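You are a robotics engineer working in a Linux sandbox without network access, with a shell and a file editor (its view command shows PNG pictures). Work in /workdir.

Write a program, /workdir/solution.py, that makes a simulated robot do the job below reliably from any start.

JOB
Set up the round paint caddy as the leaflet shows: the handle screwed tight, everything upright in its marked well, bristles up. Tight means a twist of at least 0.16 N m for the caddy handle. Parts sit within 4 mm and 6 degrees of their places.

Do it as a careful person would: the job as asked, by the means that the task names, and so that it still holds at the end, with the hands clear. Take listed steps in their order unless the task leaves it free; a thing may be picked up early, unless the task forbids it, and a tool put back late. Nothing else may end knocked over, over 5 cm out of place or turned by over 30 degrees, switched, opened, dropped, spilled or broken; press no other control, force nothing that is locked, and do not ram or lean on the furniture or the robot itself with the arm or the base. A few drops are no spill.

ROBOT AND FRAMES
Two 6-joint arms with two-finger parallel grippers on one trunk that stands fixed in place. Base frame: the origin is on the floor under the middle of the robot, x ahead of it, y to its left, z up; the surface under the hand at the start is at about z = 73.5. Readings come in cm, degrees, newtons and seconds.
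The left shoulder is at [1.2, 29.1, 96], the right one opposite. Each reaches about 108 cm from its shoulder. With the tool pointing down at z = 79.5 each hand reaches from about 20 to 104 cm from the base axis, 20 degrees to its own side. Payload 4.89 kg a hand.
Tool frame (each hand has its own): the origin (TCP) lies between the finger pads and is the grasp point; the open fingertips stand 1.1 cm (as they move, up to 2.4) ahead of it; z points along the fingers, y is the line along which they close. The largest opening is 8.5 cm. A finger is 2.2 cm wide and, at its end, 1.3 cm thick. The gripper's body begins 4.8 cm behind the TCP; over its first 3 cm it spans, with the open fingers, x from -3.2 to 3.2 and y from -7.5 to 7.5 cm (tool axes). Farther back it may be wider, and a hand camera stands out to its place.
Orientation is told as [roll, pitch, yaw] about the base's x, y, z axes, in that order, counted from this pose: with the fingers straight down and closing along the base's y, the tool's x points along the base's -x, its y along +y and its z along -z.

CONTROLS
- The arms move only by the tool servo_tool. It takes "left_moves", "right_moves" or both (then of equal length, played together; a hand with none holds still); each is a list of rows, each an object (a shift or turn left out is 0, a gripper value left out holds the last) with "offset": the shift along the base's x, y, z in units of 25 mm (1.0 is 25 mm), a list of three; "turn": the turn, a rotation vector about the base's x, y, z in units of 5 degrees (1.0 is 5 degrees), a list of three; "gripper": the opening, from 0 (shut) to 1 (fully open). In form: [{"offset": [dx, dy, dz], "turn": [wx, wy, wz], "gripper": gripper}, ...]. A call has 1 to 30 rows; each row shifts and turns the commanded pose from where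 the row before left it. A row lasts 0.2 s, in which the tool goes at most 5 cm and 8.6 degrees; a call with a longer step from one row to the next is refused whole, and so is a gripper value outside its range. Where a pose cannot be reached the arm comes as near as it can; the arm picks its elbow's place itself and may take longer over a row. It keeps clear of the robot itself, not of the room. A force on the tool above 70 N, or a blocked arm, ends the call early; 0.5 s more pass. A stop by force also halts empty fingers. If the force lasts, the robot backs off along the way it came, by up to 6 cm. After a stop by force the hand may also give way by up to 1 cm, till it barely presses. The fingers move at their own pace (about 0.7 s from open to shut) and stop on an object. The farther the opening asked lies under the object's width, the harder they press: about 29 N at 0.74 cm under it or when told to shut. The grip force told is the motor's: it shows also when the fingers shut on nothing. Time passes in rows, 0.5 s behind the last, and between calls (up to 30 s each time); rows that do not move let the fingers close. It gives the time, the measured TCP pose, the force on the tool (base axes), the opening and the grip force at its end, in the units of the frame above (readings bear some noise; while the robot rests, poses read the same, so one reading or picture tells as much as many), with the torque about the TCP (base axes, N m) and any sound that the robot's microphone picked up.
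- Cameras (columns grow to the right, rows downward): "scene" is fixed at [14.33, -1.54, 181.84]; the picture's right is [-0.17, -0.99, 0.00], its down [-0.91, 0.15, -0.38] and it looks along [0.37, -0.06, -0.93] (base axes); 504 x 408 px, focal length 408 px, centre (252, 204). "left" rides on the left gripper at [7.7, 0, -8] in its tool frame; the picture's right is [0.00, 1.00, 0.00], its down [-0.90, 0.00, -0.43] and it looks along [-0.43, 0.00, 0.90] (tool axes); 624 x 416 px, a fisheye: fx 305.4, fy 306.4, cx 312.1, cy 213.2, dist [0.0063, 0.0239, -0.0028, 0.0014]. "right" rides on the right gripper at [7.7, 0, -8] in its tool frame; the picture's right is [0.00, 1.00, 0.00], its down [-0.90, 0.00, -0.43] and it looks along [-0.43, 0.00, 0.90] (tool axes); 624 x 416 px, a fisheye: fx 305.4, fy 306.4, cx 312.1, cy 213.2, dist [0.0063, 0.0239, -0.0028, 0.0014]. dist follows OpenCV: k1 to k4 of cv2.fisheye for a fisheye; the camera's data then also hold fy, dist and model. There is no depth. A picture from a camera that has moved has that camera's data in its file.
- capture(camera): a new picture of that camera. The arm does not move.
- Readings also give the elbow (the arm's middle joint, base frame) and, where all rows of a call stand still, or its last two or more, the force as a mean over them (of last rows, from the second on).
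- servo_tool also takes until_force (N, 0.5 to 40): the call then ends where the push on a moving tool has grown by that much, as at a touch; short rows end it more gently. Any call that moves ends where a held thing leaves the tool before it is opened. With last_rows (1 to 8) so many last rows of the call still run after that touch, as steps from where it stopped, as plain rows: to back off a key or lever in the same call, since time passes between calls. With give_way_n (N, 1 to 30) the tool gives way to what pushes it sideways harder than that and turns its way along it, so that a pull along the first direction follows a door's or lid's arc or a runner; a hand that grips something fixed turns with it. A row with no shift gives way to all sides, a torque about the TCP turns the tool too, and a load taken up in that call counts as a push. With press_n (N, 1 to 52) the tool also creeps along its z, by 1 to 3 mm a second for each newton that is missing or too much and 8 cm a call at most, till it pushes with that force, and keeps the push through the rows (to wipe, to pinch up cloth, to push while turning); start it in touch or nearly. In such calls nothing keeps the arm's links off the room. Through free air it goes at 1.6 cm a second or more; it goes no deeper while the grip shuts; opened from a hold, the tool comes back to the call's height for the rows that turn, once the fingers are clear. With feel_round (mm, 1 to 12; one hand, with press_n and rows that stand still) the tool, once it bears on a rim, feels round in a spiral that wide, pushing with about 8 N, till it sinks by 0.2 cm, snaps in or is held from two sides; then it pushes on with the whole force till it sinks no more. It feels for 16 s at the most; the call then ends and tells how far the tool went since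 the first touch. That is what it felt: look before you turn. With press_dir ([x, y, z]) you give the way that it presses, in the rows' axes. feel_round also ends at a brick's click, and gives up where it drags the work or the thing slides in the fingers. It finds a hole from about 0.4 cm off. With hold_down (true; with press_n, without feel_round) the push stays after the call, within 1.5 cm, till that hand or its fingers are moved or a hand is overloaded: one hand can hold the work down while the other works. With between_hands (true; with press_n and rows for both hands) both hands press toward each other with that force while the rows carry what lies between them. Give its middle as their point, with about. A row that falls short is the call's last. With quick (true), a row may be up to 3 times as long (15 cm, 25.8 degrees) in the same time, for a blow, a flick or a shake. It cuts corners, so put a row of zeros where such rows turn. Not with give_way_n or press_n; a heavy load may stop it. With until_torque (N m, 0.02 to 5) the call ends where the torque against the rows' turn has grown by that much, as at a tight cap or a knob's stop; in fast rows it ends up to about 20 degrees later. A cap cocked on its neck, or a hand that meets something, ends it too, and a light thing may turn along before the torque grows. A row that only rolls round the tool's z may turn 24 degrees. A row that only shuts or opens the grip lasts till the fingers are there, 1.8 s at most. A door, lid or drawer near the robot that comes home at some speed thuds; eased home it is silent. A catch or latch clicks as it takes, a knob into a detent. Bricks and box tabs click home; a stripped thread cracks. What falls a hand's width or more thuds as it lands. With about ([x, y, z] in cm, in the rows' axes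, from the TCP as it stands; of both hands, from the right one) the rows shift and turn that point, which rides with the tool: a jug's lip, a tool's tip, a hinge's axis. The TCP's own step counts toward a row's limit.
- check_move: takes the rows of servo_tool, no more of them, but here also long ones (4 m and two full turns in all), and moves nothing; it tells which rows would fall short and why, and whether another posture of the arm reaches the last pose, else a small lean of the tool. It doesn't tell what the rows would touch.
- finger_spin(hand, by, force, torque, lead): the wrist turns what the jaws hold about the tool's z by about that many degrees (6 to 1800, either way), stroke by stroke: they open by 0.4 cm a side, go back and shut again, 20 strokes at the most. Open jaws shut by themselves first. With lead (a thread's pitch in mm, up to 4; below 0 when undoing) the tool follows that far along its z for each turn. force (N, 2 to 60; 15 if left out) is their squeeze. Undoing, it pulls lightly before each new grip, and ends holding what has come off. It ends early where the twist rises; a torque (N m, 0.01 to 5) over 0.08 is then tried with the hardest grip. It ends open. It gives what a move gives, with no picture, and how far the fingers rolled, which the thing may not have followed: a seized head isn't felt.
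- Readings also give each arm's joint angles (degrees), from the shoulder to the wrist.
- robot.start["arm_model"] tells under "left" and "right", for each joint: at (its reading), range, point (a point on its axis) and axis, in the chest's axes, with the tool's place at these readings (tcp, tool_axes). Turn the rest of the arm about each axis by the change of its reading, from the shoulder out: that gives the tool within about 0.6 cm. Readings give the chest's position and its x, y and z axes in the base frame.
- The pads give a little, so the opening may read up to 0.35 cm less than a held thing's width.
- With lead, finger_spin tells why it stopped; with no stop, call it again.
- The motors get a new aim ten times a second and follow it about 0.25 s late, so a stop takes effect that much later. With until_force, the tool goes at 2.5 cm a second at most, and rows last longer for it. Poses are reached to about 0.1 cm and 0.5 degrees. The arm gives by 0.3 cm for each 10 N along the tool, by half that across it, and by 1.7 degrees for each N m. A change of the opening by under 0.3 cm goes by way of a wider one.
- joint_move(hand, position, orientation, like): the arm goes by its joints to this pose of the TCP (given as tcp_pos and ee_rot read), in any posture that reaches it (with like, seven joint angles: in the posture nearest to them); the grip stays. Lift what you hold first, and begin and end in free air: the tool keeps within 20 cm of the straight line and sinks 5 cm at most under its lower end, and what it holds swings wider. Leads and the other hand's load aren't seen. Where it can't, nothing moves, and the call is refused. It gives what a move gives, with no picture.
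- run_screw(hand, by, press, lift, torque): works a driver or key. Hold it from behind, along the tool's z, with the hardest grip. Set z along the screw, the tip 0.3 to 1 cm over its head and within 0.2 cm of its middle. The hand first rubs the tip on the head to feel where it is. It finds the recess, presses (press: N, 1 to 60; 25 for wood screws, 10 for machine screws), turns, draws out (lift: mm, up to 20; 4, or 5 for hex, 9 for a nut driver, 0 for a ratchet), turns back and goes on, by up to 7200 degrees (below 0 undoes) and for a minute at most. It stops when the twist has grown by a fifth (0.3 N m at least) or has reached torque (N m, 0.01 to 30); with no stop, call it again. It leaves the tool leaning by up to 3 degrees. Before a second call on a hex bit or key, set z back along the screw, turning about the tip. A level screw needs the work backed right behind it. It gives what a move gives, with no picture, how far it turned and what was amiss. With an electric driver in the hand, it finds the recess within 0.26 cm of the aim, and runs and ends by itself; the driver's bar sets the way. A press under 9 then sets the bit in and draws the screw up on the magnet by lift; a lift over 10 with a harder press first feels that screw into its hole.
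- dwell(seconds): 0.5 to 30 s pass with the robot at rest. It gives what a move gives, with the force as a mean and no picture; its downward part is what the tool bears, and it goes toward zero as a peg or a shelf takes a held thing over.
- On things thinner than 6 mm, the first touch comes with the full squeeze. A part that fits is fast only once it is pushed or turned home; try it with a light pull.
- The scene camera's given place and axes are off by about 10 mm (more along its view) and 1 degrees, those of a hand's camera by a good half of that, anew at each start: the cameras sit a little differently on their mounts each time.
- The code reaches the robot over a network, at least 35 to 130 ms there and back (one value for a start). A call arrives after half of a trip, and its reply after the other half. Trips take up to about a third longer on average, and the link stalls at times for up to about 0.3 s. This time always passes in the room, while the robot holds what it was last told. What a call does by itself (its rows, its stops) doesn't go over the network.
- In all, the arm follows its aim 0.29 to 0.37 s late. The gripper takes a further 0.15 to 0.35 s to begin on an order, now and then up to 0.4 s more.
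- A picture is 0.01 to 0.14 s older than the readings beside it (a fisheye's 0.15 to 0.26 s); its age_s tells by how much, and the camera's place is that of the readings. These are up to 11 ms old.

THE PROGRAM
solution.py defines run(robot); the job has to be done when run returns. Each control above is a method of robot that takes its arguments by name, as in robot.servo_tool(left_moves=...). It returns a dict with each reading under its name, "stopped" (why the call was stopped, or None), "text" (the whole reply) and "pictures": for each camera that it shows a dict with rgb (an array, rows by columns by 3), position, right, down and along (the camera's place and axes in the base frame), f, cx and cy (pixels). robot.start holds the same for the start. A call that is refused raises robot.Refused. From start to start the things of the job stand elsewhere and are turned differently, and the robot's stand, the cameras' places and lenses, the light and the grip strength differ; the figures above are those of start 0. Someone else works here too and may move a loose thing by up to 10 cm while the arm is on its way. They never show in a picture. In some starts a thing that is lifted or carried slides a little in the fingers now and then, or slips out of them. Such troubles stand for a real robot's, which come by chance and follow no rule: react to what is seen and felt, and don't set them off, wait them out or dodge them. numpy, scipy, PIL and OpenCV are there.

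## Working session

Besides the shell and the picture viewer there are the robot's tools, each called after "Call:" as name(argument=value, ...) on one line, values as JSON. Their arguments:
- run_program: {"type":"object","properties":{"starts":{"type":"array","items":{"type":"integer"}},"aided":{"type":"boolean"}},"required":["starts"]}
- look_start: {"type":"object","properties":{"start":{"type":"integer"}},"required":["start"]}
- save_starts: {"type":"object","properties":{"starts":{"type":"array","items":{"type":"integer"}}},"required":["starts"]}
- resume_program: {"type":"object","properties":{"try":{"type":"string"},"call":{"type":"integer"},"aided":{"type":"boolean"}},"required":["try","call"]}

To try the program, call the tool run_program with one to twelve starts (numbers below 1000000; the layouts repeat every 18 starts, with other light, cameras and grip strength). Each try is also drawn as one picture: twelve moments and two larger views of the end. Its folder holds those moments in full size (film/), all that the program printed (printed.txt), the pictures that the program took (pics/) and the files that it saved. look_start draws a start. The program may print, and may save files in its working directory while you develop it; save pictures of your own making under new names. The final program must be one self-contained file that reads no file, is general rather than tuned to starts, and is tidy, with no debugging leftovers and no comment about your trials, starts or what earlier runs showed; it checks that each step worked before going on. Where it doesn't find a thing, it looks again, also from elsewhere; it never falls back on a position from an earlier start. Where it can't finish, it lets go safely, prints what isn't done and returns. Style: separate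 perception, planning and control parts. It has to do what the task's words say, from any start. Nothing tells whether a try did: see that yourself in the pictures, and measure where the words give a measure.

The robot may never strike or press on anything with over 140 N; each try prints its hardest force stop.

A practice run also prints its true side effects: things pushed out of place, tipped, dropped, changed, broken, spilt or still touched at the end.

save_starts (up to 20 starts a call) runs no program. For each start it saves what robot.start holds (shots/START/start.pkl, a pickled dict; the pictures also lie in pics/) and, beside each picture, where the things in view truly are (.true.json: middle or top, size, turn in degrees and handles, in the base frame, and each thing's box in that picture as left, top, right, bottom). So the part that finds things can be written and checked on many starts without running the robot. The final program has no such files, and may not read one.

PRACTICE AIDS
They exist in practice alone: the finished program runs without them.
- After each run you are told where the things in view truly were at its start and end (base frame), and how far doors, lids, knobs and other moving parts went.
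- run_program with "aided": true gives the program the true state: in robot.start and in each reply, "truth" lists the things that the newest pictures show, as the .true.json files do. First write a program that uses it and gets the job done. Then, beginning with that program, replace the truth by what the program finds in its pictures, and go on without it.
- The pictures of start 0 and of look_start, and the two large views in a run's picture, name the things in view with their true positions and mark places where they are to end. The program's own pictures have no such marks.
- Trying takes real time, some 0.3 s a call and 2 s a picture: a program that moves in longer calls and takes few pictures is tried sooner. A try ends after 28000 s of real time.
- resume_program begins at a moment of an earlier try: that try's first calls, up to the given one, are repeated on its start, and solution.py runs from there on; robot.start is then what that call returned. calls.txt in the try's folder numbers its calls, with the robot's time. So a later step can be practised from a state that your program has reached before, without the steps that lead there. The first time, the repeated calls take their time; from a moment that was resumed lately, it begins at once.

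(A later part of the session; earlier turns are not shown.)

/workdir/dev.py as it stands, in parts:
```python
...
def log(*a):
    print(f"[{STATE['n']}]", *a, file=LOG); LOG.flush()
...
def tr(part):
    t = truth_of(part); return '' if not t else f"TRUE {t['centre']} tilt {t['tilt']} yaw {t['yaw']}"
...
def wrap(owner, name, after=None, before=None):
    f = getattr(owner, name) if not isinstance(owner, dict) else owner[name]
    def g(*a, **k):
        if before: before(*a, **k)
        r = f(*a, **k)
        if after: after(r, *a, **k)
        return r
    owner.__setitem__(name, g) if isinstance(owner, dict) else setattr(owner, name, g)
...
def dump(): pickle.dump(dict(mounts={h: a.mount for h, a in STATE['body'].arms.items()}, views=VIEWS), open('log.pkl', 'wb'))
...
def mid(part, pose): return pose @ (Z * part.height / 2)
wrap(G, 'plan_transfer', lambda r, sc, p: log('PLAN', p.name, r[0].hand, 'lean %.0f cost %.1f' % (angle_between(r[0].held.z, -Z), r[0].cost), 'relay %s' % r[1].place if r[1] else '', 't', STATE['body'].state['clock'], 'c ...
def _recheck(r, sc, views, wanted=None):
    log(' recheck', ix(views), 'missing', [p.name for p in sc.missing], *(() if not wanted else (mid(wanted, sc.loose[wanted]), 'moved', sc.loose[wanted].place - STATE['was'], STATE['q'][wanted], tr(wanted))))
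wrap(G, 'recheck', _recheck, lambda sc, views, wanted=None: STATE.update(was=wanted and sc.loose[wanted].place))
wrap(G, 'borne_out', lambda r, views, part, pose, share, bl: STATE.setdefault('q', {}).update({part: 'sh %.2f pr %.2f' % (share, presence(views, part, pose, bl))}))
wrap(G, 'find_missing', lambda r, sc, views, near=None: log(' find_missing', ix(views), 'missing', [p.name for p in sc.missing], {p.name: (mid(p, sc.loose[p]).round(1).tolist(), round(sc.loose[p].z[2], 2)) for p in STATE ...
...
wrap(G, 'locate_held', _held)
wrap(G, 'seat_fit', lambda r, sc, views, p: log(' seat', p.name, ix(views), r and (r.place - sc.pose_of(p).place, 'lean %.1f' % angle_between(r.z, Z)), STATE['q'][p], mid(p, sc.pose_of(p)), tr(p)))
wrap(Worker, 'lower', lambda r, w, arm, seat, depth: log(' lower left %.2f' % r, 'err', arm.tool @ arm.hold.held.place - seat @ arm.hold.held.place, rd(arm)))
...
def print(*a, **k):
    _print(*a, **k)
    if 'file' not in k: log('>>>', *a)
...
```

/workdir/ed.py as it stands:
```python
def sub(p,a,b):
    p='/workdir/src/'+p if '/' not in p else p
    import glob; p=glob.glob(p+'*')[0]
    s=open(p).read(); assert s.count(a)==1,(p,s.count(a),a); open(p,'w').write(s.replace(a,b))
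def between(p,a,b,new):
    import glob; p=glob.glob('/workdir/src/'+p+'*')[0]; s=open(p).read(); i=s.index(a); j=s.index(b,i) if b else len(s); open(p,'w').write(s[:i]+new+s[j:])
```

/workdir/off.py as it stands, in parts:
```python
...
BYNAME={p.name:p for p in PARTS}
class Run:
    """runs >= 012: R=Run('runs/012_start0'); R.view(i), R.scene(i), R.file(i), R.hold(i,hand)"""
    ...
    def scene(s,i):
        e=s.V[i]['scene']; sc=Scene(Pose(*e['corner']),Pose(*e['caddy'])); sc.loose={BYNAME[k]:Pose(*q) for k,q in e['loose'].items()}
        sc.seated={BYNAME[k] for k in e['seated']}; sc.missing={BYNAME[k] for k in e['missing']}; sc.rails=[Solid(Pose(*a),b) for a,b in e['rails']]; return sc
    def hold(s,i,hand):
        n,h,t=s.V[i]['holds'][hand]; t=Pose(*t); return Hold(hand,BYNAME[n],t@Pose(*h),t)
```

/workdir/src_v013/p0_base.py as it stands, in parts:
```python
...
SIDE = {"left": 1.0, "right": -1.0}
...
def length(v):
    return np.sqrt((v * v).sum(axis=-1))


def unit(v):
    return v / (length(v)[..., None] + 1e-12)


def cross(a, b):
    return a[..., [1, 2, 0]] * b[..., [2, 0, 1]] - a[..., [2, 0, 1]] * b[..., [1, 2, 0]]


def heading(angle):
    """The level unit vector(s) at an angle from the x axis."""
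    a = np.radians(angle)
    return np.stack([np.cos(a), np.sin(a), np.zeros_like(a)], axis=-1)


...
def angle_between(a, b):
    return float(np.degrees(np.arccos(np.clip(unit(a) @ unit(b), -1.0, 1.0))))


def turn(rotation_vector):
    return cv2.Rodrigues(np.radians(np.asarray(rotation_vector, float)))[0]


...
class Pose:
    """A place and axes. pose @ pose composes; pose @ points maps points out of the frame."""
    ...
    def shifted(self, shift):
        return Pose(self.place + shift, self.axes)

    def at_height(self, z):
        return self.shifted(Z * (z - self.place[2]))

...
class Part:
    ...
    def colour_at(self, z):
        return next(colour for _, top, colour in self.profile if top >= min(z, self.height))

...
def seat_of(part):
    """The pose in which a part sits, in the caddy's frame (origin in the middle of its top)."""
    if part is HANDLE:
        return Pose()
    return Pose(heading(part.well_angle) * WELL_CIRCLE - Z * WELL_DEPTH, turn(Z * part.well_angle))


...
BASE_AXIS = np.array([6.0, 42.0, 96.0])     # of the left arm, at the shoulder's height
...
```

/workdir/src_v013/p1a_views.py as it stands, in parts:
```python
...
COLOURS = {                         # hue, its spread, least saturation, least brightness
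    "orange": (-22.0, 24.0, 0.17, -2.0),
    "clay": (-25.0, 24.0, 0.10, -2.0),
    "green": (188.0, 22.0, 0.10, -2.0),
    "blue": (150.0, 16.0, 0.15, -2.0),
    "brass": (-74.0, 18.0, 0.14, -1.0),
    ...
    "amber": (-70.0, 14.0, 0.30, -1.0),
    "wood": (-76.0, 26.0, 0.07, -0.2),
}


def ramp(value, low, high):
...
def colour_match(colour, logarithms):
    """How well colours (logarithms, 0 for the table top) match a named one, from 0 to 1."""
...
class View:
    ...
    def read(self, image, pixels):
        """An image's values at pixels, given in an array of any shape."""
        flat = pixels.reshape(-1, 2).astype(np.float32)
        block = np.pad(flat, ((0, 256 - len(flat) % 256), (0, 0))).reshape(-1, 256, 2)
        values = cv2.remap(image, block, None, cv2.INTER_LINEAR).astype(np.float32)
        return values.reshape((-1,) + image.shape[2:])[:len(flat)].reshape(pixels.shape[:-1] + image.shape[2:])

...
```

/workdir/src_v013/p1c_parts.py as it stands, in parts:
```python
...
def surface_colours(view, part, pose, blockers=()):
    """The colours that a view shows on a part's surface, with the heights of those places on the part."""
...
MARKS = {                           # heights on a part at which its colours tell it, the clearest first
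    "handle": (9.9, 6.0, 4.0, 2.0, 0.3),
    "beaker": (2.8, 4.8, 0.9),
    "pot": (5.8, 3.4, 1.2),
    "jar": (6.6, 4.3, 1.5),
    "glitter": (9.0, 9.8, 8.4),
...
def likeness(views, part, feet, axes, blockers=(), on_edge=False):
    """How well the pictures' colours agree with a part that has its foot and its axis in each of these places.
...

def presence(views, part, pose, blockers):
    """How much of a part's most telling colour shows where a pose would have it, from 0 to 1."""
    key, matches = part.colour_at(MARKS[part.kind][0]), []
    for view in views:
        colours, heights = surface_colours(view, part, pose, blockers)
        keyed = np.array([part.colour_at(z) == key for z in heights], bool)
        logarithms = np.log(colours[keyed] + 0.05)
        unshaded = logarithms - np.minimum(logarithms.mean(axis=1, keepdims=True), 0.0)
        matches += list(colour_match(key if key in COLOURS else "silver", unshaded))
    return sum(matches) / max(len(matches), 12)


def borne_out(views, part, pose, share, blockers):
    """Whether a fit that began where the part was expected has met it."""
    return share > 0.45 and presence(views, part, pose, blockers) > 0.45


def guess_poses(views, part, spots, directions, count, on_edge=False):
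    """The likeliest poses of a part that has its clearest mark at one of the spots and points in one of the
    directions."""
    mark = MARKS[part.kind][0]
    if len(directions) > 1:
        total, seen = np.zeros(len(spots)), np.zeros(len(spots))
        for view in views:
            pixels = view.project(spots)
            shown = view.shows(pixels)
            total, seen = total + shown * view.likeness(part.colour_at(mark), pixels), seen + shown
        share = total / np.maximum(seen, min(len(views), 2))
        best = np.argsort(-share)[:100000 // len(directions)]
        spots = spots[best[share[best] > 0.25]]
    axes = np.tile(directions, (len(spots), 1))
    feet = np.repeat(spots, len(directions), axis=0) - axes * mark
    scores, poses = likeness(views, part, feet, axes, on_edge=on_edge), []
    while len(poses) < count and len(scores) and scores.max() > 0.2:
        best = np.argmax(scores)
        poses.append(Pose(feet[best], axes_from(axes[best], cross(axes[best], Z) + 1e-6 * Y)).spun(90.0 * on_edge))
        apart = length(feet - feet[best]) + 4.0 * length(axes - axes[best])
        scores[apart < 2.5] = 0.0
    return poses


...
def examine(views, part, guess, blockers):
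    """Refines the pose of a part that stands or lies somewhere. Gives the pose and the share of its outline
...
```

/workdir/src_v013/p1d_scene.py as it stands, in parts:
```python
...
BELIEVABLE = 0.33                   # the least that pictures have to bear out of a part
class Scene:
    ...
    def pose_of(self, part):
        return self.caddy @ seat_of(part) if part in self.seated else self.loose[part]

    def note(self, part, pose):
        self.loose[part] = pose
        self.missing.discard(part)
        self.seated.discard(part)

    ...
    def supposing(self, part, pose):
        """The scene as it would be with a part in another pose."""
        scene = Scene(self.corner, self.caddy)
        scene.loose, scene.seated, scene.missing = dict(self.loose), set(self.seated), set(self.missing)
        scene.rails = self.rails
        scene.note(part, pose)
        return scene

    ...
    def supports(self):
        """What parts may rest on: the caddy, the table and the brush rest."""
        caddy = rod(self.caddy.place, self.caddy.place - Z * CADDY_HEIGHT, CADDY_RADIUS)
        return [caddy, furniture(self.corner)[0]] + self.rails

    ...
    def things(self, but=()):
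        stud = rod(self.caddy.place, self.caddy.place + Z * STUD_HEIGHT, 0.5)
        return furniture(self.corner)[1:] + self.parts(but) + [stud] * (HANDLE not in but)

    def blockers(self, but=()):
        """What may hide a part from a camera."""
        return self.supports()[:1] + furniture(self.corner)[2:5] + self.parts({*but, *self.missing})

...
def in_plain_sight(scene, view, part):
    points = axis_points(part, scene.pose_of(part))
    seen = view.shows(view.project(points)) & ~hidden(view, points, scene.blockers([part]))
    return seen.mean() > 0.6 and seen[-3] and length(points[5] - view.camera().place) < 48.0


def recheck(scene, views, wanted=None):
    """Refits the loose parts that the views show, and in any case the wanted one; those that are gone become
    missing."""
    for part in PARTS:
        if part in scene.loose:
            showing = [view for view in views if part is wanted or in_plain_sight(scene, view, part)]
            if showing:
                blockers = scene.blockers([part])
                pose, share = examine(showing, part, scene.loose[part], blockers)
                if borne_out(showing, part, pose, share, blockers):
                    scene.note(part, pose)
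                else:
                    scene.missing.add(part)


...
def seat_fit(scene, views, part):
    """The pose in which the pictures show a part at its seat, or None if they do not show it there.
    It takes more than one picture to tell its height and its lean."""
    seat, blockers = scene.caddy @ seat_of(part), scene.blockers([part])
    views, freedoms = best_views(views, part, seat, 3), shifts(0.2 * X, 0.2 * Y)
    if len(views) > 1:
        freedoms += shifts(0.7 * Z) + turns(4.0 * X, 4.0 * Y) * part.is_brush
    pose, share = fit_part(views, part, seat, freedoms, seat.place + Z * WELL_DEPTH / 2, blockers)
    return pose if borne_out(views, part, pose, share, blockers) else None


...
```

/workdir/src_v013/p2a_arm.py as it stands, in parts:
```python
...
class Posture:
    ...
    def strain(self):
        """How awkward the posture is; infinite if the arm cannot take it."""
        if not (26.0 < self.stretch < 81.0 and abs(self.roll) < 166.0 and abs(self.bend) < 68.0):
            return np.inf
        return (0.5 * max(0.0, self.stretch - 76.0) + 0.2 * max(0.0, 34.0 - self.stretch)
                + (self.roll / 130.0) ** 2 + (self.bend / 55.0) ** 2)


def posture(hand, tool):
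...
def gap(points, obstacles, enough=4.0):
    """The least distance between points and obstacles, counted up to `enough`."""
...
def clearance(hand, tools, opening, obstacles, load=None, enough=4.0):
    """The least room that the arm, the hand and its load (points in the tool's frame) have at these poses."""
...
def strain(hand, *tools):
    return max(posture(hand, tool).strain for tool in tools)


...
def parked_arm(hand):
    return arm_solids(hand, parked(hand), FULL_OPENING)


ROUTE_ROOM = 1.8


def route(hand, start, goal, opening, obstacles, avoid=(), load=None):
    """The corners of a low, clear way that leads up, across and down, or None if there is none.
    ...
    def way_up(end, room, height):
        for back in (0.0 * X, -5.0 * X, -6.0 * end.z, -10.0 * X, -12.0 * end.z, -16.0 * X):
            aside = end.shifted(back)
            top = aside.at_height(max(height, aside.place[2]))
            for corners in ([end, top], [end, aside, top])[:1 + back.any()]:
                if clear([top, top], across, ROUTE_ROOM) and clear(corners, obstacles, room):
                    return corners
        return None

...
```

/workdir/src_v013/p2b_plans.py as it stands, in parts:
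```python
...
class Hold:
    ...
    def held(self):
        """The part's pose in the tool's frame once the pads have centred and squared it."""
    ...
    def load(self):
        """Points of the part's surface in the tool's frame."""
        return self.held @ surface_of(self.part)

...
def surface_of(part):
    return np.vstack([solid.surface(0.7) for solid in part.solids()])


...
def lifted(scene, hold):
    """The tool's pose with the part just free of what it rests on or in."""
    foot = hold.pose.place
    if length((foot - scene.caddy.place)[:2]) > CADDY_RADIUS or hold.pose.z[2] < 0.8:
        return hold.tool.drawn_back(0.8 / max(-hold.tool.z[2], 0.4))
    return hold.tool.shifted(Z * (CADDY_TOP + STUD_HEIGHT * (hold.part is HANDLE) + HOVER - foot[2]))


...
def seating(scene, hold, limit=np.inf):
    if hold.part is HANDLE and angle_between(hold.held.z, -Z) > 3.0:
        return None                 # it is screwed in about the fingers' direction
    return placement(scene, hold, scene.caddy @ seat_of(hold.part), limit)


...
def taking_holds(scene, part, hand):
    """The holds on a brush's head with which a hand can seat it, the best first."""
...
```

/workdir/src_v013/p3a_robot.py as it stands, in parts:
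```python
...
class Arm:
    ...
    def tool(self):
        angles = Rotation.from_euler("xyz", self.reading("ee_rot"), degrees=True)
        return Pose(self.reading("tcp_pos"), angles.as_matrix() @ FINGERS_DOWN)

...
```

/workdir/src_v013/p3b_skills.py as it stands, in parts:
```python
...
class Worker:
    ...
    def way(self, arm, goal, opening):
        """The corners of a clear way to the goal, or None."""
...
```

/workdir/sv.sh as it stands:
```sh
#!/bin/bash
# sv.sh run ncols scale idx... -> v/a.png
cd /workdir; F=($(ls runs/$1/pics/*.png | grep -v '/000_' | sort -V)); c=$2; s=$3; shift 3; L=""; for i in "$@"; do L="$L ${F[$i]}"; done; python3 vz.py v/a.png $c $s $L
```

View /workdir/v/a.png

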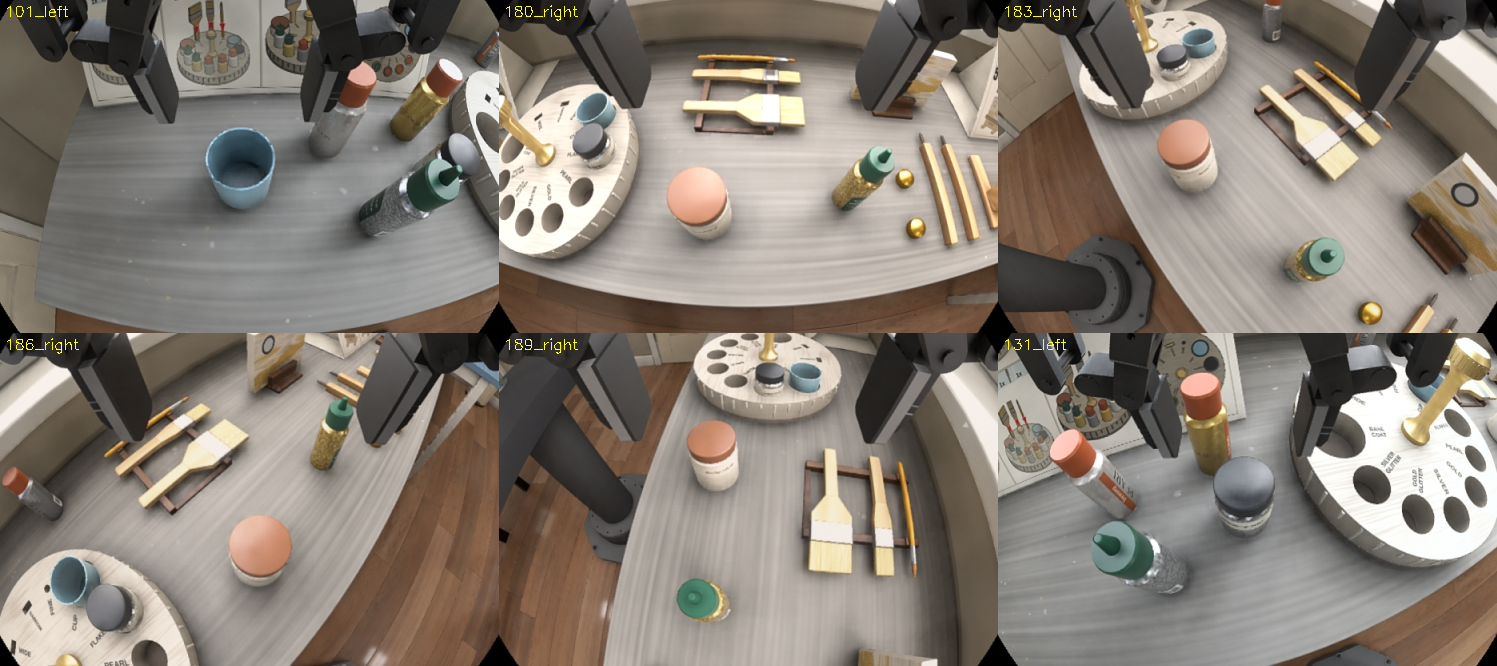

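```bash
cd /workdir && export OMP_NUM_THREADS=1 OPENBLAS_NUM_THREADS=1 && ls runs | tr '\n' ' '; cat > /tmp/st.py <<'E'
exec(open('/workdir/off.py').read())
rng=np.random.default_rng(1); out=[]
def feats(views,part,pose,bl):
    key=part.colour_at(MARKS[part.kind][0]); M=[];B=[];T=[]
    for view in views:
        colours,heights=surface_colours(view,part,pose,bl)
        keyed=np.array([part.colour_at(z)==key for z in heights],bool)
        lg=np.log(colours[keyed]+0.05); un=lg-np.minimum(lg.mean(axis=1,keepdims=True),0)
        M+=list(colour_match(key if key in COLOURS else 'silver',un)); B+=list((colours[keyed]/view.gain).min(axis=1)); T+=list(heights[keyed])
    return np.array(M),np.array(B),np.array(T)
for run in sys.argv[2:]:
    R=Run(run)
    for i,e in enumerate(R.V):
        if not e['scene'] or e['tag'] not in ('pick','look_around') or e['holds'] or not e['truth']: continue
        sc=R.scene(i); v=R.view(i)
        for p in list(sc.loose):
            t=next((t for t in e['truth'] if all(w in t['name'] for w in p.name.split())),None)
            if not t or not in_plain_sight(sc,v,p): continue
            err=length(sc.loose[p]@(Z*p.height/2)-np.array(t['centre']))
            bl=sc.blockers([p])
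            if err<0.8 or err>2.5:
                pose,share=examine([v],p,sc.loose[p],bl)
                out.append((run,i,p.name,err<0.8,share,feats([v],p,pose,bl),length(pose.place-sc.loose[p].place)))
            for k in range(1):
                g=sc.loose[p].shifted(heading(rng.uniform(0,360))*rng.uniform(3,10))
                if gap(g@surface_of(p),sc.things([p])+sc.supports()[:1])>0 and in_plain_sight(sc.supposing(p,g),v,p):
                    pose,share=examine([v],p,g,bl)
                    out.append((run,i,p.name,False,share,feats([v],p,pose,bl),length(pose.place-g.place)))
pickle.dump(out,open(sys.argv[1],'wb'))
E
(python /tmp/st.py /tmp/s1.pkl runs/013_start0 runs/013_start4 runs/013_start6 runs/013_start13 & python /tmp/st.py /tmp/s2.pkl runs/013_start7 runs/013_start9 runs/012_start* & wait); ls -la /tmp/s?.pkl
```

```text
002_start1 003_start1 004_start0 004_start1 004_start10 004_start11 005_start1 006_start10 007_start1 008_start1 009_start1 010_start108 010_start110 010_start112 010_start114 010_start115 010_start117 010_start118 010_start119 010_start120 010_start121 010_start123 010_start124 011_start0 011_start1 012_start0 012_start4 012_start6 012_start9 013_start0 013_start13 013_start4 013_start6 013_start7 013_start9 -rw-r--r-- 1 agent agent  845818 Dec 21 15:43 /tmp/s1.pkl
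-rw-r--r-- 1 agent agent 3225150 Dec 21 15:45 /tmp/s2.pkl
```

```bash
cd /workdir && cat > /tmp/st2.py <<'E'
import pickle,numpy as np
D=pickle.load(open('/tmp/s1.pkl','rb'))+pickle.load(open('/tmp/s2.pkl','rb'))
def pr(f,lim=256):
    M,B,T=f; k=B<lim; return M[k].sum()/max(k.sum(),12)
pos=[d for d in D if d[3]]; neg=[d for d in D if not d[3]]
print(len(pos),len(neg))
print('weak positives')
for d in sorted(pos,key=lambda d:min(d[4],pr(d[5])))[:25]: print(d[0][5:],d[1],d[2],'sh %.2f pr %.2f %.2f %.2f n %d mv %.2f'%(d[4],pr(d[5]),pr(d[5],230),pr(d[5],200),len(d[5][0]),d[6]))
print('strong negatives')
for d in sorted(neg,key=lambda d:-min(d[4],pr(d[5],200)+0.2))[:25]: print(d[0][5:],d[1],d[2],'sh %.2f pr %.2f %.2f %.2f n %d mv %.2f'%(d[4],pr(d[5]),pr(d[5],230),pr(d[5],200),len(d[5][0]),d[6]))
print('high share negatives')
for d in sorted(neg,key=lambda d:-d[4])[:12]: print(d[0][5:],d[1],d[2],'sh %.2f pr %.2f %.2f %.2f n %d mv %.2f'%(d[4],pr(d[5]),pr(d[5],230),pr(d[5],200),len(d[5][0]),d[6]))
E
python /tmp/st2.py
```

```text
620 586
weak positives
012_start0 170 narrow brush sh 0.33 pr 0.44 0.44 0.44 n 272 mv 0.07
012_start0 165 narrow brush sh 0.34 pr 0.44 0.44 0.44 n 272 mv 0.08
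012_start0 150 narrow brush sh 0.35 pr 0.45 0.45 0.45 n 272 mv 0.17
012_start0 140 narrow brush sh 0.36 pr 0.44 0.44 0.44 n 272 mv 0.15
012_start0 145 narrow brush sh 0.36 pr 0.43 0.43 0.43 n 272 mv 0.05
012_start0 135 narrow brush sh 0.38 pr 0.43 0.43 0.43 n 272 mv 0.13
012_start0 160 narrow brush sh 0.38 pr 0.43 0.43 0.43 n 272 mv 0.08
012_start0 22 gold metallic sh 0.78 pr 0.40 0.67 0.96 n 172 mv 0.20
012_start0 155 narrow brush sh 0.41 pr 0.43 0.43 0.43 n 272 mv 0.02
012_start6 17 gold metallic sh 0.86 pr 0.41 0.91 0.91 n 176 mv 0.47
013_start0 74 wide brush sh 0.42 pr 1.00 1.00 1.00 n 47 mv 0.34
013_start9 46 pearl metallic sh 0.62 pr 0.43 0.70 0.94 n 175 mv 0.07
013_start9 51 pearl metallic sh 0.62 pr 0.43 0.66 0.95 n 175 mv 0.02
013_start4 84 fine brush sh 0.43 pr 0.45 0.45 0.45 n 136 mv 0.36
013_start13 13 silver metallic sh 0.76 pr 0.43 0.43 0.54 n 166 mv 0.06
013_start6 18 gold metallic sh 0.87 pr 0.43 0.94 0.94 n 177 mv 0.38
012_start9 17 gold metallic sh 0.71 pr 0.43 0.62 0.95 n 176 mv 0.18
013_start9 17 gold metallic sh 0.74 pr 0.44 0.85 0.97 n 176 mv 0.15
012_start9 41 pearl metallic sh 0.63 pr 0.44 0.44 0.70 n 175 mv 0.02
012_start9 25 silver metallic sh 0.88 pr 0.45 0.45 0.57 n 171 mv 0.06
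013_start9 27 silver metallic sh 0.87 pr 0.45 0.45 0.80 n 171 mv 0.06
013_start9 56 pearl metallic sh 0.64 pr 0.45 0.52 0.95 n 168 mv 0.04
012_start9 46 pearl metallic sh 0.67 pr 0.46 0.46 0.76 n 166 mv 0.06
012_start4 43 gold metallic sh 0.79 pr 0.46 0.46 1.00 n 176 mv 0.11
013_start9 82 wide brush sh 0.46 pr 0.99 0.99 0.99 n 250 mv 0.11
strong negatives
012_start4 141 fine brush sh 0.79 pr 0.66 0.66 0.68 n 167 mv 0.78
012_start4 141 fine brush sh 0.78 pr 0.79 0.79 0.79 n 165 mv 0.13
012_start4 154 fine brush sh 0.77 pr 0.63 0.63 0.63 n 164 mv 1.01
012_start4 165 fine brush sh 0.76 pr 0.80 0.80 0.80 n 165 mv 0.12
012_start4 189 fine brush sh 0.76 pr 0.82 0.82 0.82 n 165 mv 0.10
012_start4 154 fine brush sh 0.75 pr 0.81 0.81 0.81 n 167 mv 0.11
012_start4 213 fine brush sh 0.75 pr 0.80 0.80 0.80 n 165 mv 0.09
012_start4 117 fine brush sh 0.74 pr 0.80 0.80 0.80 n 165 mv 0.13
012_start4 178 fine brush sh 0.74 pr 0.81 0.81 0.81 n 167 mv 0.07
012_start4 237 fine brush sh 0.74 pr 0.81 0.81 0.81 n 165 mv 0.10
012_start4 269 fine brush sh 0.74 pr 0.81 0.81 0.81 n 165 mv 0.05
012_start4 253 fine brush sh 0.73 pr 0.82 0.82 0.82 n 165 mv 0.16
012_start4 62 fine brush sh 0.72 pr 0.84 0.84 0.84 n 110 mv 0.38
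012_start4 242 fine brush sh 0.71 pr 0.64 0.64 0.64 n 164 mv 0.95
012_start4 258 fine brush sh 0.70 pr 0.81 0.81 0.81 n 167 mv 0.11
012_start4 226 fine brush sh 0.68 pr 0.81 0.81 0.81 n 167 mv 0.03
012_start4 202 fine brush sh 0.67 pr 0.82 0.82 0.82 n 167 mv 0.06
012_start4 242 fine brush sh 0.66 pr 0.78 0.78 0.78 n 167 mv 0.10
013_start6 31 fine brush sh 0.65 pr 0.51 0.52 0.54 n 165 mv 0.53
012_start4 62 fine brush sh 0.65 pr 0.85 0.85 0.85 n 136 mv 1.04
012_start4 110 fine brush sh 0.65 pr 0.85 0.85 0.85 n 136 mv 0.12
012_start4 134 fine brush sh 0.65 pr 0.85 0.85 0.85 n 136 mv 0.10
012_start4 48 fine brush sh 0.64 pr 0.72 0.72 0.72 n 170 mv 0.57
012_start4 106 fine brush sh 0.64 pr 0.63 0.63 0.63 n 164 mv 0.66
012_start4 246 fine brush sh 0.64 pr 0.85 0.85 0.85 n 136 mv 0.10
high share negatives
012_start9 108 fine brush sh 0.87 pr 0.03 0.03 0.03 n 170 mv 1.27
012_start6 176 fine brush sh 0.85 pr 0.00 0.00 0.00 n 136 mv 1.41
012_start6 251 fine brush sh 0.83 pr 0.00 0.00 0.00 n 136 mv 0.59
012_start9 84 fine brush sh 0.82 pr 0.02 0.02 0.02 n 170 mv 0.90
012_start4 141 fine brush sh 0.79 pr 0.66 0.66 0.68 n 167 mv 0.78
012_start4 141 fine brush sh 0.78 pr 0.79 0.79 0.79 n 165 mv 0.13
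012_start4 154 fine brush sh 0.77 pr 0.63 0.63 0.63 n 164 mv 1.01
012_start4 165 fine brush sh 0.76 pr 0.80 0.80 0.80 n 165 mv 0.12
012_start4 189 fine brush sh 0.76 pr 0.82 0.82 0.82 n 165 mv 0.10
012_start4 154 fine brush sh 0.75 pr 0.81 0.81 0.81 n 167 mv 0.11
012_start4 213 fine brush sh 0.75 pr 0.80 0.80 0.80 n 165 mv 0.09
012_start4 117 fine brush sh 0.74 pr 0.80 0.80 0.80 n 165 mv 0.13
```

```bash
cd /workdir && cat > /tmp/st2.py <<'E'
import pickle,numpy as np
D=pickle.load(open('/tmp/s1.pkl','rb'))+pickle.load(open('/tmp/s2.pkl','rb'))
D=[d for d in D if not (d[0].endswith('012_start4') and d[2]=='fine brush') and not (d[0].endswith('012_start0') and d[2]=='narrow brush' and d[1]>130)]
def pr(f,lim=256):
    M,B,T=f; w=np.maximum(M,B<lim); return M.sum()/max(w.sum(),12)
pos=[d for d in D if d[3]]; neg=[d for d in D if not d[3]]
print(len(pos),len(neg))
f=lambda d:print(d[0][5:],d[1],d[2],'sh %.2f pr %.2f %.2f %.2f n %d mv %.2f'%(d[4],pr(d[5]),pr(d[5],200),pr(d[5],185),len(d[5][0]),d[6]))
print('weak positives')
for d in sorted(pos,key=lambda d:d[4]*pr(d[5],200))[:16]: f(d)
print('strong negatives')
for d in sorted(neg,key=lambda d:-d[4]*pr(d[5],200))[:16]: f(d)
E
python /tmp/st2.py; python - <<'E'
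exec(open('/workdir/off.py').read())
R=Run('runs/012_start4')
print([t for t in R.V[141]['truth'] if 'fine' in t['name']], R.scene(141).loose[BYNAME['fine brush']]@(Z*8.4))
E
```

```text
584 503
weak positives
013_start4 84 fine brush sh 0.43 pr 0.45 0.45 0.45 n 136 mv 0.36
013_start0 38 fine brush sh 0.65 pr 0.54 0.54 0.54 n 130 mv 0.78
012_start0 39 fine brush sh 0.68 pr 0.57 0.57 0.57 n 125 mv 0.84
013_start4 29 silver metallic sh 0.69 pr 0.49 0.57 0.98 n 118 mv 0.05
013_start13 13 silver metallic sh 0.76 pr 0.43 0.54 1.00 n 166 mv 0.06
013_start0 74 wide brush sh 0.42 pr 1.00 1.00 1.00 n 47 mv 0.34
013_start0 72 wide brush sh 0.47 pr 0.95 0.95 0.95 n 236 mv 0.53
012_start9 41 pearl metallic sh 0.63 pr 0.44 0.70 0.94 n 175 mv 0.02
012_start6 63 silver metallic sh 0.62 pr 0.73 0.73 0.73 n 137 mv 0.04
013_start9 82 wide brush sh 0.46 pr 0.99 0.99 0.99 n 250 mv 0.11
013_start4 29 fine brush sh 0.87 pr 0.53 0.54 0.54 n 95 mv 0.79
013_start4 52 pearl metallic sh 0.70 pr 0.64 0.68 1.00 n 163 mv 0.12
013_start0 73 wide brush sh 0.53 pr 0.92 0.92 0.92 n 250 mv 0.53
012_start9 46 fine brush sh 0.71 pr 0.70 0.70 0.70 n 124 mv 0.39
013_start0 75 wide brush sh 0.52 pr 0.96 0.96 0.96 n 137 mv 0.21
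012_start9 25 silver metallic sh 0.88 pr 0.45 0.57 1.00 n 171 mv 0.06
strong negatives
012_start9 139 narrow brush sh 0.49 pr 0.88 0.88 0.88 n 301 mv 0.37
012_start6 155 fine brush sh 0.62 pr 0.66 0.68 0.68 n 142 mv 1.23
012_start6 158 fine brush sh 0.62 pr 0.67 0.67 0.67 n 118 mv 1.72
013_start9 131 fine brush sh 0.53 pr 0.71 0.71 0.71 n 136 mv 1.16
013_start6 30 narrow brush sh 0.50 pr 0.72 0.74 0.74 n 220 mv 0.11
013_start7 78 narrow brush sh 0.43 pr 0.87 0.87 0.87 n 216 mv 1.67
013_start6 31 fine brush sh 0.65 pr 0.51 0.54 0.54 n 165 mv 0.53
012_start9 122 narrow brush sh 0.48 pr 0.74 0.74 0.74 n 306 mv 0.75
012_start0 13 narrow brush sh 0.50 pr 0.70 0.70 0.70 n 299 mv 0.19
012_start0 21 flake pot sh 0.34 pr 1.00 1.00 1.00 n 164 mv 0.88
012_start9 129 fine brush sh 0.58 pr 0.57 0.57 0.57 n 158 mv 1.82
012_start6 227 fine brush sh 0.56 pr 0.57 0.57 0.57 n 163 mv 0.49
012_start6 106 narrow brush sh 0.38 pr 0.84 0.84 0.84 n 273 mv 0.93
012_start0 103 narrow brush sh 0.42 pr 0.74 0.74 0.74 n 282 mv 0.87
013_start7 18 flake pot sh 0.31 pr 1.00 1.00 1.00 n 207 mv 1.08
012_start6 60 narrow brush sh 0.39 pr 0.74 0.74 0.74 n 272 mv 1.06
[{'name': 'fine detail brush', 'centre': [95.2, -41.4, 75.1], 'size': [0.8, 0.8, 16.8], 'yaw': -17.0, 'tilt': 90, 'foot_top_z': [74.7, 75.5]}] [ 96.61 -37.47  75.1 ]
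```

```bash
cd /workdir && export OMP_NUM_THREADS=1 OPENBLAS_NUM_THREADS=1 && cat > /tmp/st.py <<'E'
exec(open('/workdir/off.py').read())
rng=np.random.default_rng(1); out=[]
def ax(views,part,pose,bl):
    s=np.arange(-10,10.1,0.5); sc=likeness(views,part,pose.place+s[:,None]*pose.z,np.tile(pose.z,(len(s),1)),bl)
    return sc[np.abs(s)<=0.5].max(), sc[np.abs(s)>1.4].max(), s[np.argmax(sc)]
for run in sys.argv[2:]:
    R=Run(run)
    for i,e in enumerate(R.V):
        if not e['scene'] or e['tag'] not in ('pick','look_around') or e['holds'] or not e['truth']: continue
        sc=R.scene(i); v=R.view(i)
        for p in list(sc.loose):
            if not p.is_brush: continue
            t=next((t for t in e['truth'] if all(w in t['name'] for w in p.name.split())),None)
            if not t or not in_plain_sight(sc,v,p): continue
            err=length(sc.loose[p]@(Z*p.height/2)-np.array(t['centre']))
            bl=sc.blockers([p])
            if err<0.8:
                pose,share=examine([v],p,sc.loose[p],bl)
                out.append((run,i,p.name,True,share,presence([v],p,pose,bl),ax([v],p,pose,bl),length(pose.place-sc.loose[p].place)))
                for k in range(2):
                    g=sc.loose[p].shifted(sc.loose[p].z*rng.uniform(2.5,8)*rng.choice([-1,1]))
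                    pose,share=examine([v],p,g,bl)
                    out.append((run,i,p.name,False,share,presence([v],p,pose,bl),ax([v],p,pose,bl),length(pose.place-sc.loose[p].place)))
pickle.dump(out,open(sys.argv[1],'wb'))
E
(python /tmp/st.py /tmp/s1.pkl runs/013_start0 runs/013_start4 runs/013_start6 runs/013_start13 & python /tmp/st.py /tmp/s2.pkl runs/013_start7 runs/013_start9 & wait); cat > /tmp/st2.py <<'E'
import pickle,numpy as np
D=pickle.load(open('/tmp/s1.pkl','rb'))+pickle.load(open('/tmp/s2.pkl','rb'))
pos=[d for d in D if d[3]]; neg=[d for d in D if not d[3] and d[4]>0.45 and d[5]>0.45 and d[7]>1.2]
print(len(pos),len(neg),len(D))
f=lambda d:print(d[0][5:],d[1],d[2],'sh %.2f pr %.2f ax %.2f %.2f %.1f mv %.2f'%(d[4],d[5],*d[6],d[7]))
for d in sorted(pos,key=lambda d:d[6][0]-d[6][1])[:12]: f(d)
print()
for d in sorted(neg,key=lambda d:-d[6][0]+d[6][1])[:16]: f(d)
E
python /tmp/st2.py
```

```text
123 115 369
013_start4 84 fine brush sh 0.43 pr 0.45 ax 0.40 0.57 -4.0 mv 0.36
013_start9 82 wide brush sh 0.46 pr 0.99 ax 0.10 0.23 8.5 mv 0.11
013_start9 99 narrow brush sh 0.59 pr 1.00 ax 0.09 0.20 9.5 mv 0.07
013_start0 74 wide brush sh 0.42 pr 1.00 ax 0.10 0.18 -2.5 mv 0.34
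013_start9 101 narrow brush sh 0.55 pr 0.99 ax 0.15 0.22 8.0 mv 0.14
013_start6 30 narrow brush sh 0.86 pr 0.96 ax 0.75 0.82 -2.5 mv 0.01
013_start0 87 narrow brush sh 0.52 pr 0.99 ax 0.10 0.17 9.5 mv 0.05
013_start9 81 wide brush sh 0.56 pr 0.98 ax 0.20 0.26 -3.5 mv 0.10
013_start0 73 wide brush sh 0.53 pr 0.92 ax 0.32 0.38 -9.0 mv 0.53
013_start7 78 narrow brush sh 0.73 pr 0.99 ax 0.17 0.22 9.0 mv 0.12
013_start9 56 wide brush sh 0.74 pr 0.97 ax 0.62 0.66 -1.0 mv 0.18
013_start0 72 narrow brush sh 0.75 pr 0.99 ax 0.81 0.84 -5.5 mv 0.21

013_start7 79 narrow brush sh 0.56 pr 0.51 ax 0.41 0.27 0.5 mv 7.96
013_start6 30 narrow brush sh 0.65 pr 0.88 ax 0.84 0.79 0.0 mv 2.25
013_start0 74 wide brush sh 0.49 pr 0.62 ax 0.25 0.23 0.5 mv 7.23
013_start0 72 wide brush sh 0.50 pr 0.75 ax 0.35 0.37 -2.0 mv 6.93
013_start6 34 narrow brush sh 0.58 pr 0.94 ax 0.87 0.89 3.0 mv 3.55
013_start6 34 narrow brush sh 0.53 pr 0.94 ax 0.87 0.89 3.0 mv 3.54
013_start4 94 fine brush sh 0.53 pr 0.74 ax 0.84 0.87 -2.0 mv 1.70
013_start0 72 narrow brush sh 0.45 pr 0.80 ax 0.54 0.58 6.5 mv 6.85
013_start9 51 narrow brush sh 0.65 pr 0.70 ax 0.44 0.49 -3.5 mv 3.40
013_start9 99 narrow brush sh 0.53 pr 0.93 ax 0.17 0.23 3.0 mv 4.69
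013_start9 51 wide brush sh 0.46 pr 0.75 ax 0.57 0.62 -4.5 mv 3.88
013_start9 99 narrow brush sh 0.58 pr 0.94 ax 0.17 0.23 3.0 mv 4.71
013_start0 73 fine brush sh 0.83 pr 0.71 ax 0.64 0.70 -2.5 mv 1.68
013_start0 38 fine brush sh 0.59 pr 0.52 ax 0.52 0.58 3.5 mv 3.35
013_start9 46 narrow brush sh 0.57 pr 0.66 ax 0.46 0.53 -2.5 mv 3.36
013_start4 71 fine brush sh 0.80 pr 0.78 ax 0.78 0.86 -5.0 mv 5.49
```

```bash
cd /workdir && export OMP_NUM_THREADS=1 OPENBLAS_NUM_THREADS=1 && cat > /tmp/st.py <<'E'
exec(open('/workdir/off.py').read())
import time
for run in sys.argv[1:]:
    R=Run(run)
    for i,e in enumerate(R.V):
        if not e['scene'] or e['tag'] not in ('pick',) or e['holds'] or not e['truth']: continue
        sc=R.scene(i); v=R.view(i)
        for p in list(sc.loose):
            if not p.is_brush: continue
            t=next((t for t in e['truth'] if all(w in t['name'] for w in p.name.split())),None)
            if not t or length(sc.loose[p]@(Z*8.4)-v.tool.place)>12: continue
            err=(sc.loose[p]@(Z*p.height/2)-np.array(t['centre']))@sc.loose[p].z
            bl=sc.blockers([p]); res=[]; t0=time.time()
            for s in np.arange(-9,9.1,1.5):
                pose,share=examine([v],p,sc.loose[p].shifted(sc.loose[p].z*s),bl)
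                res.append((share*presence([v],p,pose,bl),(pose@(Z*8.4)-np.array(t['centre']))@pose.z))
            good=max([q for q,d in res if abs(d)<0.6]+[0]); bad=max([(q,d) for q,d in res if abs(d)>=0.6])
            print(run[5:],i,p.name,'err %.2f good %.2f bad %.2f at %.1f'%(err,good,*bad),'t %.1f'%(time.time()-t0))
E
(python /tmp/st.py runs/013_start0 runs/013_start4 runs/013_start13 > /tmp/o1 & python /tmp/st.py runs/013_start7 runs/013_start9 > /tmp/o2 & wait); cat /tmp/o1 /tmp/o2
```

```text
013_start0 63 wide brush err 0.19 good 0.87 bad 0.20 at 3.5 t 0.8
013_start0 63 narrow brush err -0.05 good 0.85 bad 0.47 at 7.6 t 0.7
013_start0 76 narrow brush err -0.05 good 0.86 bad 0.47 at 1.1 t 0.9
013_start0 76 fine brush err -0.03 good 0.90 bad 0.80 at 4.2 t 0.5
013_start0 89 fine brush err -0.03 good 0.71 bad 0.49 at -1.0 t 0.7
013_start4 71 wide brush err -0.10 good 0.78 bad 0.23 at 2.4 t 0.7
013_start4 71 narrow brush err -0.07 good 0.85 bad 0.41 at 1.6 t 0.6
013_start4 81 narrow brush err -0.07 good 0.89 bad 0.32 at -2.3 t 0.7
013_start4 81 fine brush err -0.05 good 0.96 bad 0.83 at 2.3 t 0.5
013_start4 84 narrow brush err 0.04 good 0.79 bad 0.34 at -2.1 t 0.7
013_start4 98 fine brush err 0.00 good 0.80 bad 0.67 at 0.6 t 0.6
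013_start4 101 fine brush err -0.02 good 0.61 bad 0.40 at 1.0 t 0.6
013_start7 58 wide brush err 0.04 good 0.83 bad 0.26 at -1.3 t 0.7
013_start7 58 narrow brush err -0.05 good 0.91 bad 0.48 at 1.5 t 0.6
013_start7 67 narrow brush err -0.05 good 0.85 bad 0.43 at -2.3 t 0.9
013_start7 67 fine brush err 0.03 good 0.88 bad 0.82 at 2.4 t 0.5
013_start7 80 fine brush err 0.03 good 0.82 bad 0.60 at 0.8 t 0.6
013_start7 83 fine brush err 0.08 good 0.82 bad 0.52 at 1.5 t 0.7
013_start9 71 wide brush err 0.07 good 0.83 bad 0.28 at -2.1 t 0.7
013_start9 71 narrow brush err 0.11 good 0.93 bad 0.44 at 1.7 t 0.6
013_start9 84 narrow brush err 0.11 good 0.81 bad 0.37 at -2.2 t 0.9
013_start9 84 fine brush err 0.02 good 0.96 bad 0.80 at 1.4 t 0.4
013_start9 103 fine brush err 0.02 good 0.78 bad 0.57 at 1.2 t 0.6
013_start9 110 fine brush err 0.13 good 0.90 bad 0.60 at 1.3 t 0.6
013_start9 117 fine brush err 0.12 good 0.77 bad 0.43 at -2.2 t 0.6
013_start9 124 fine brush err 0.06 good 0.87 bad 0.56 at 1.3 t 0.6
013_start9 131 fine brush err 0.04 good 0.84 bad 0.55 at 1.2 t 0.6
013_start9 138 fine brush err 0.05 good 0.76 bad 0.49 at 1.1 t 0.6
013_start9 145 fine brush err 0.11 good 0.82 bad 0.59 at 1.3 t 0.6
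013_start9 152 fine brush err 0.12 good 0.85 bad 0.55 at 1.2 t 0.6
013_start9 159 fine brush err 0.09 good 0.80 bad 0.57 at 1.2 t 0.6
013_start9 166 fine brush err 0.05 good 0.82 bad 0.51 at 1.2 t 0.6
013_start9 173 fine brush err 0.10 good 0.85 bad 0.57 at 1.3 t 0.6
```

```bash
cd /workdir && export OMP_NUM_THREADS=1 OPENBLAS_NUM_THREADS=1 && cat > /tmp/a.py <<'E'
exec(open('/workdir/off.py').read())
R=Run('runs/013_start9'); sc=R.scene(108); print(R.V[108]['tag'],R.V[108]['holds'].keys(), R.V[107]['tag'], sc.caddy.place, sc.corner.place, sc.missing)
h=R.hold(108,'left'); print(h.tool.place, h.tool.axes, h.held.place,h.held.z)
pl=seating(sc,h); g=lifted(sc,pl); print(pl.cost, g.place, g.z, g.x, vars(posture('left',g)), vars(posture('left',h.tool)))
obs=sc.things()+sc.supports()+parked_arm('right')
print('ends',[clearance('left',[e],0.8,obs,h.load) for e in (h.tool,g)])
for z in np.arange(g.place[2],122,2.5):
    t=g.at_height(z); print(round(z,1), '%.2f'%clearance('left',[t],0.8,obs,h.load), '%.2f'%strain('left',t), '%.1f'%posture('left',t).stretch, end=' | ')
print(route('left',h.tool,g,0.8,obs,load=h.load))
for t in taking_holds(sc,h.part,'left'): print(t.cost, t.tool.place,t.tool.z, posture('left',lifted(sc,t)).stretch)
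for t in taking_holds(sc,h.part,'right'): print('r',t.cost, t.tool.place,t.tool.z, posture('right',lifted(sc,t)).stretch)
E
python /tmp/a.py; ./sv.sh 013_start9 3 0.8 102 106 107
```

```text
measure_load dict_keys(['left']) pass_over [82.93 -1.4  77.9 ] [60.29 60.66 73.5 ] set()
[ 70.37 -18.96  91.68] [[-0.58  0.82 -0.  ]
 [ 0.67  0.47 -0.57]
 [-0.46 -0.33 -0.82]] [-0.06 -0.   12.88] [ 0.01  0.   -1.  ]
2.1751760058828973 [85.61  7.61 92.98] [-0.01  0.   -1.  ] [-0.98  0.19  0.01] {'chain': [array([ 2.65, 29.03, 96.  ]), array([ 38.12,  19.87, 117.56]), array([ 41.47,  32.85, 117.56]), array([ 79.42,  23.05, 117.24]), array([ 76.07,  10.08, 117.24]), array([ 85.75,   7.58, 117.18])], 'stretch': 78.74438730100707, 'roll': 3.50000462263266, 'bend': -0.02159939249269204} {'chain': [array([ 0.02, 30.01, 96.  ]), array([ 29.33,  15.4 , 123.09]), array([ 35.31,  27.4 , 123.09]), array([ 67.9 ,  11.16, 108.59]), array([ 61.93,  -0.84, 108.59]), array([ 70.49,  -5.1 , 111.52])], 'stretch': 70.29861442302337, 'roll': -23.502271165795815, 'bend': -30.979288631221046}
ends [4.0, 1.5768772148457653]
93.0 1.58 1.37 78.7 | 95.5 2.22 1.73 79.5 | 98.0 2.33 2.12 80.2 | 100.5 2.33 inf 81.1 | 103.0 2.33 inf 82.0 | 105.5 2.57 inf 83.0 | 108.0 4.00 inf 84.0 | 110.5 4.00 inf 85.1 | 113.0 4.00 inf 86.3 | 115.5 4.00 inf 87.5 | 118.0 4.00 inf 88.8 | 120.5 4.00 inf 90.1 | None
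2.0364874214485376 [85.59  7.61 87.6 ] [ 0.  0. -1.] 78.57447604131019
4.519713809565486 [85.59  7.61 87.6 ] [ 0.17 -0.   -0.98] 74.37640824814176
```

```bash
cd /workdir && export OMP_NUM_THREADS=1 OPENBLAS_NUM_THREADS=1 && cat ed.py tp.py && python - <<'E'
from ed import *
sub('./dev.py',"r and (r.place - sc.pose_of(p).place, 'lean %.1f' % angle_between(r.z, Z)), STATE['q'][p], mid(p, sc.pose_of(p)), tr(p)))","r and (r.place - (sc.caddy @ seat_of(p)).place, 'lean %.1f' % angle_between(r.z, Z)), STATE['q'][p], mid(p, sc.caddy @ seat_of(p)), tr(p)))")
between('p1c','def presence(','def guess_poses(','''def presence(views, part, pose, blockers):
    """How much of a part's most telling colour shows where a pose would have it, from 0 to 1. Glare does not count."""
    key, matching, telling = part.colour_at(MARKS[part.kind][0]), 0.0, 0.0
    for view in views:
        colours, heights = surface_colours(view, part, pose, blockers)
        colours = colours[np.array([part.colour_at(z) == key for z in heights], bool)]
        logarithms = np.log(colours + 0.05)
        unshaded = logarithms - np.minimum(logarithms.mean(axis=1, keepdims=True), 0.0)
        match = colour_match(key if key in COLOURS else "silver", unshaded)
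        matching += match.sum()
        telling += np.maximum(match, (colours / view.gain).min(axis=1) < GLARE).sum()
    return matching / max(telling, 12.0)


def support(views, part, pose, share, blockers):
    """How well the pictures bear out a fit of which this share of the outline fits, from 0 to 1."""
    return share * presence(views, part, pose, blockers) * (share > 0.4)


''')
sub('p1a','''    "wood": (-76.0, 26.0, 0.07, -0.2),
}
''','''    "wood": (-76.0, 26.0, 0.07, -0.2),
}
GLARE = 185                         # a pixel that is brighter in all three colours may be washed out
''')
sub('p1d','''                blockers = scene.blockers([part])
                pose, share = examine(showing, part, scene.loose[part], blockers)
                if borne_out(showing, part, pose, share, blockers):
                    scene.note(part, pose)
''','''                pose, quality = refit(showing, part, scene.loose[part], scene.blockers([part]))
                if quality > BELIEVABLE:
                    scene.note(part, pose)
''')
sub('p1d','''def recheck(scene''','''def refit(views, part, last, blockers):
    """Fits a part near its last pose. A brush looks much the same when it is pushed along itself, so it is also
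    sought that way. Gives the pose and how well the pictures bear it out."""
    best = (last, 0.0)
    for shift in sorted(np.arange(-9.0, 9.1, 1.5), key=abs) if part.is_brush else [0.0]:
        if best[1] < 0.85:
            pose, share = examine(views, part, last.shifted(shift * last.z), blockers)
            quality = support(views, part, pose, share, blockers)
            best = (pose, quality) if quality > best[1] + 0.05 else best
    return best


def recheck(scene''')
sub('p1d','return pose if borne_out(views, part, pose, share, blockers) else None','return pose if support(views, part, pose, share, blockers) > BELIEVABLE else None')
sub('./dev.py',"wrap(G, 'borne_out',","wrap(G, 'support',")
sub('./dev.py',"def _recheck(","wrap(G, 'refit', lambda r, views, part, *a: STATE['q'].update({part: 'q %.2f' % r[1]}))\ndef _recheck(")
sub('p2a','''            top = aside.at_height(max(height, aside.place[2]))
''','''            top = within_reach(hand, aside.at_height(max(height, aside.place[2])))
''')
sub('p2a','''        for back in (0.0 * X, -5.0 * X, -6.0 * end.z, -10.0 * X, -12.0 * end.z, -16.0 * X):''','''        for back in (0.0 * X, -5.0 * X, -6.0 * end.z, -10.0 * X, -12.0 * end.z, -16.0 * X, 8.0 * Y, -8.0 * Y):''')
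sub('p2a','''ROUTE_ROOM = 1.8
''','''def within_reach(hand, tool):
    """The pose, with the wrist leaning toward the shoulder as far as it takes for the arm to reach it."""
    hinge = cross(unit((tool.place - BASE_AXIS * (1.0, SIDE[hand], 1.0)) * (1.0, 1.0, 0.0)), Z)
    leaning = (Pose(tool.place, turn(hinge * lean) @ tool.axes) for lean in (0.0, 10.0, 20.0, 30.0))
    return next((pose for pose in leaning if posture(hand, pose).stretch < 80.5), tool)


ROUTE_ROOM = 1.8
''')
E
python /tmp/a.py | sed -n 6,8p | cut -c1-600
```

```text
def sub(p,a,b):
    p='/workdir/src/'+p if '/' not in p else p
    import glob; p=glob.glob(p+'*')[0]
    s=open(p).read(); assert s.count(a)==1,(p,s.count(a),a); open(p,'w').write(s.replace(a,b))
def between(p,a,b,new):
    import glob; p=glob.glob('/workdir/src/'+p+'*')[0]; s=open(p).read(); i=s.index(a); j=s.index(b,i) if b else len(s); open(p,'w').write(s[:i]+new+s[j:])
exec(open('off.py').read())
import time
from multiprocessing import Pool
def lean(h): return angle_between(h.held.z,-Z)
def f(L):
    cv2.setNumThreads(1); sc=true_scene(L); out=f'{L}:'; t=time.time()
    for p in PARTS:
        if 'B' in sys.argv and not p.is_brush or 'V' in sys.argv and p.is_brush: sc.note_seated(p); continue
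        h=plan_pick(sc,p); out+=' |'+p.name[:3]
        if not h:
            r=plan_relay(sc,p)
            if not r: out+=' NONE'; sc.note_seated(p); continue
            out+=f" RELAY {r[0].hand[0]}{lean(r[0]):.0f} r{angle_between(r[0].tool.z,-Z):.0f} {r[0].cost:.1f} at {r[1].place[:2]}"; sc.note(p,r[1]); h=plan_pick(sc,p)
        if p.is_brush:
            g,k=plan_meeting(sc,h); s=seating(sc,k)
            out+=f" {h.hand[0]} r{angle_between(h.tool.z,-Z):.0f} d{(h.held@(Z*6))[2]:.2f}/{h.cost:.1f} take {lean(k):.0f}/{s.cost:.1f}"
        else:
            s=seating(sc,h); out+=f" {h.hand[0]}{lean(h):.0f}/{h.cost:.1f}/{s.cost:.1f}"
        sc.note_seated(p)
    return out+f' {time.time()-t:.0f}s'
Ls=[int(a) for a in sys.argv[1:] if a.isdigit()] or range(18)
for o in Pool(2).imap(f,Ls): print(o,flush=True)
ends [4.0, 1.5768772148457653]
93.0 1.58 1.37 78.7 | 95.5 2.22 1.73 79.5 | 98.0 2.33 2.12 80.2 | 100.5 2.33 inf 81.1 | 103.0 2.33 inf 82.0 | 105.5 2.57 inf 83.0 | 108.0 4.00 inf 84.0 | 110.5 4.00 inf 85.1 | 113.0 4.00 inf 86.3 | 115.5 4.00 inf 87.5 | 118.0 4.00 inf 88.8 | 120.5 4.00 inf 90.1 | [<__main__.Pose object at 0x7f4576348050>, <__main__.Pose object at 0x7f457642dcd0>, <__main__.Pose object at 0x7f45762220f0>]
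2.0364874214485376 [85.59  7.61 87.6 ] [ 0.  0. -1.] 78.57447604131019
```

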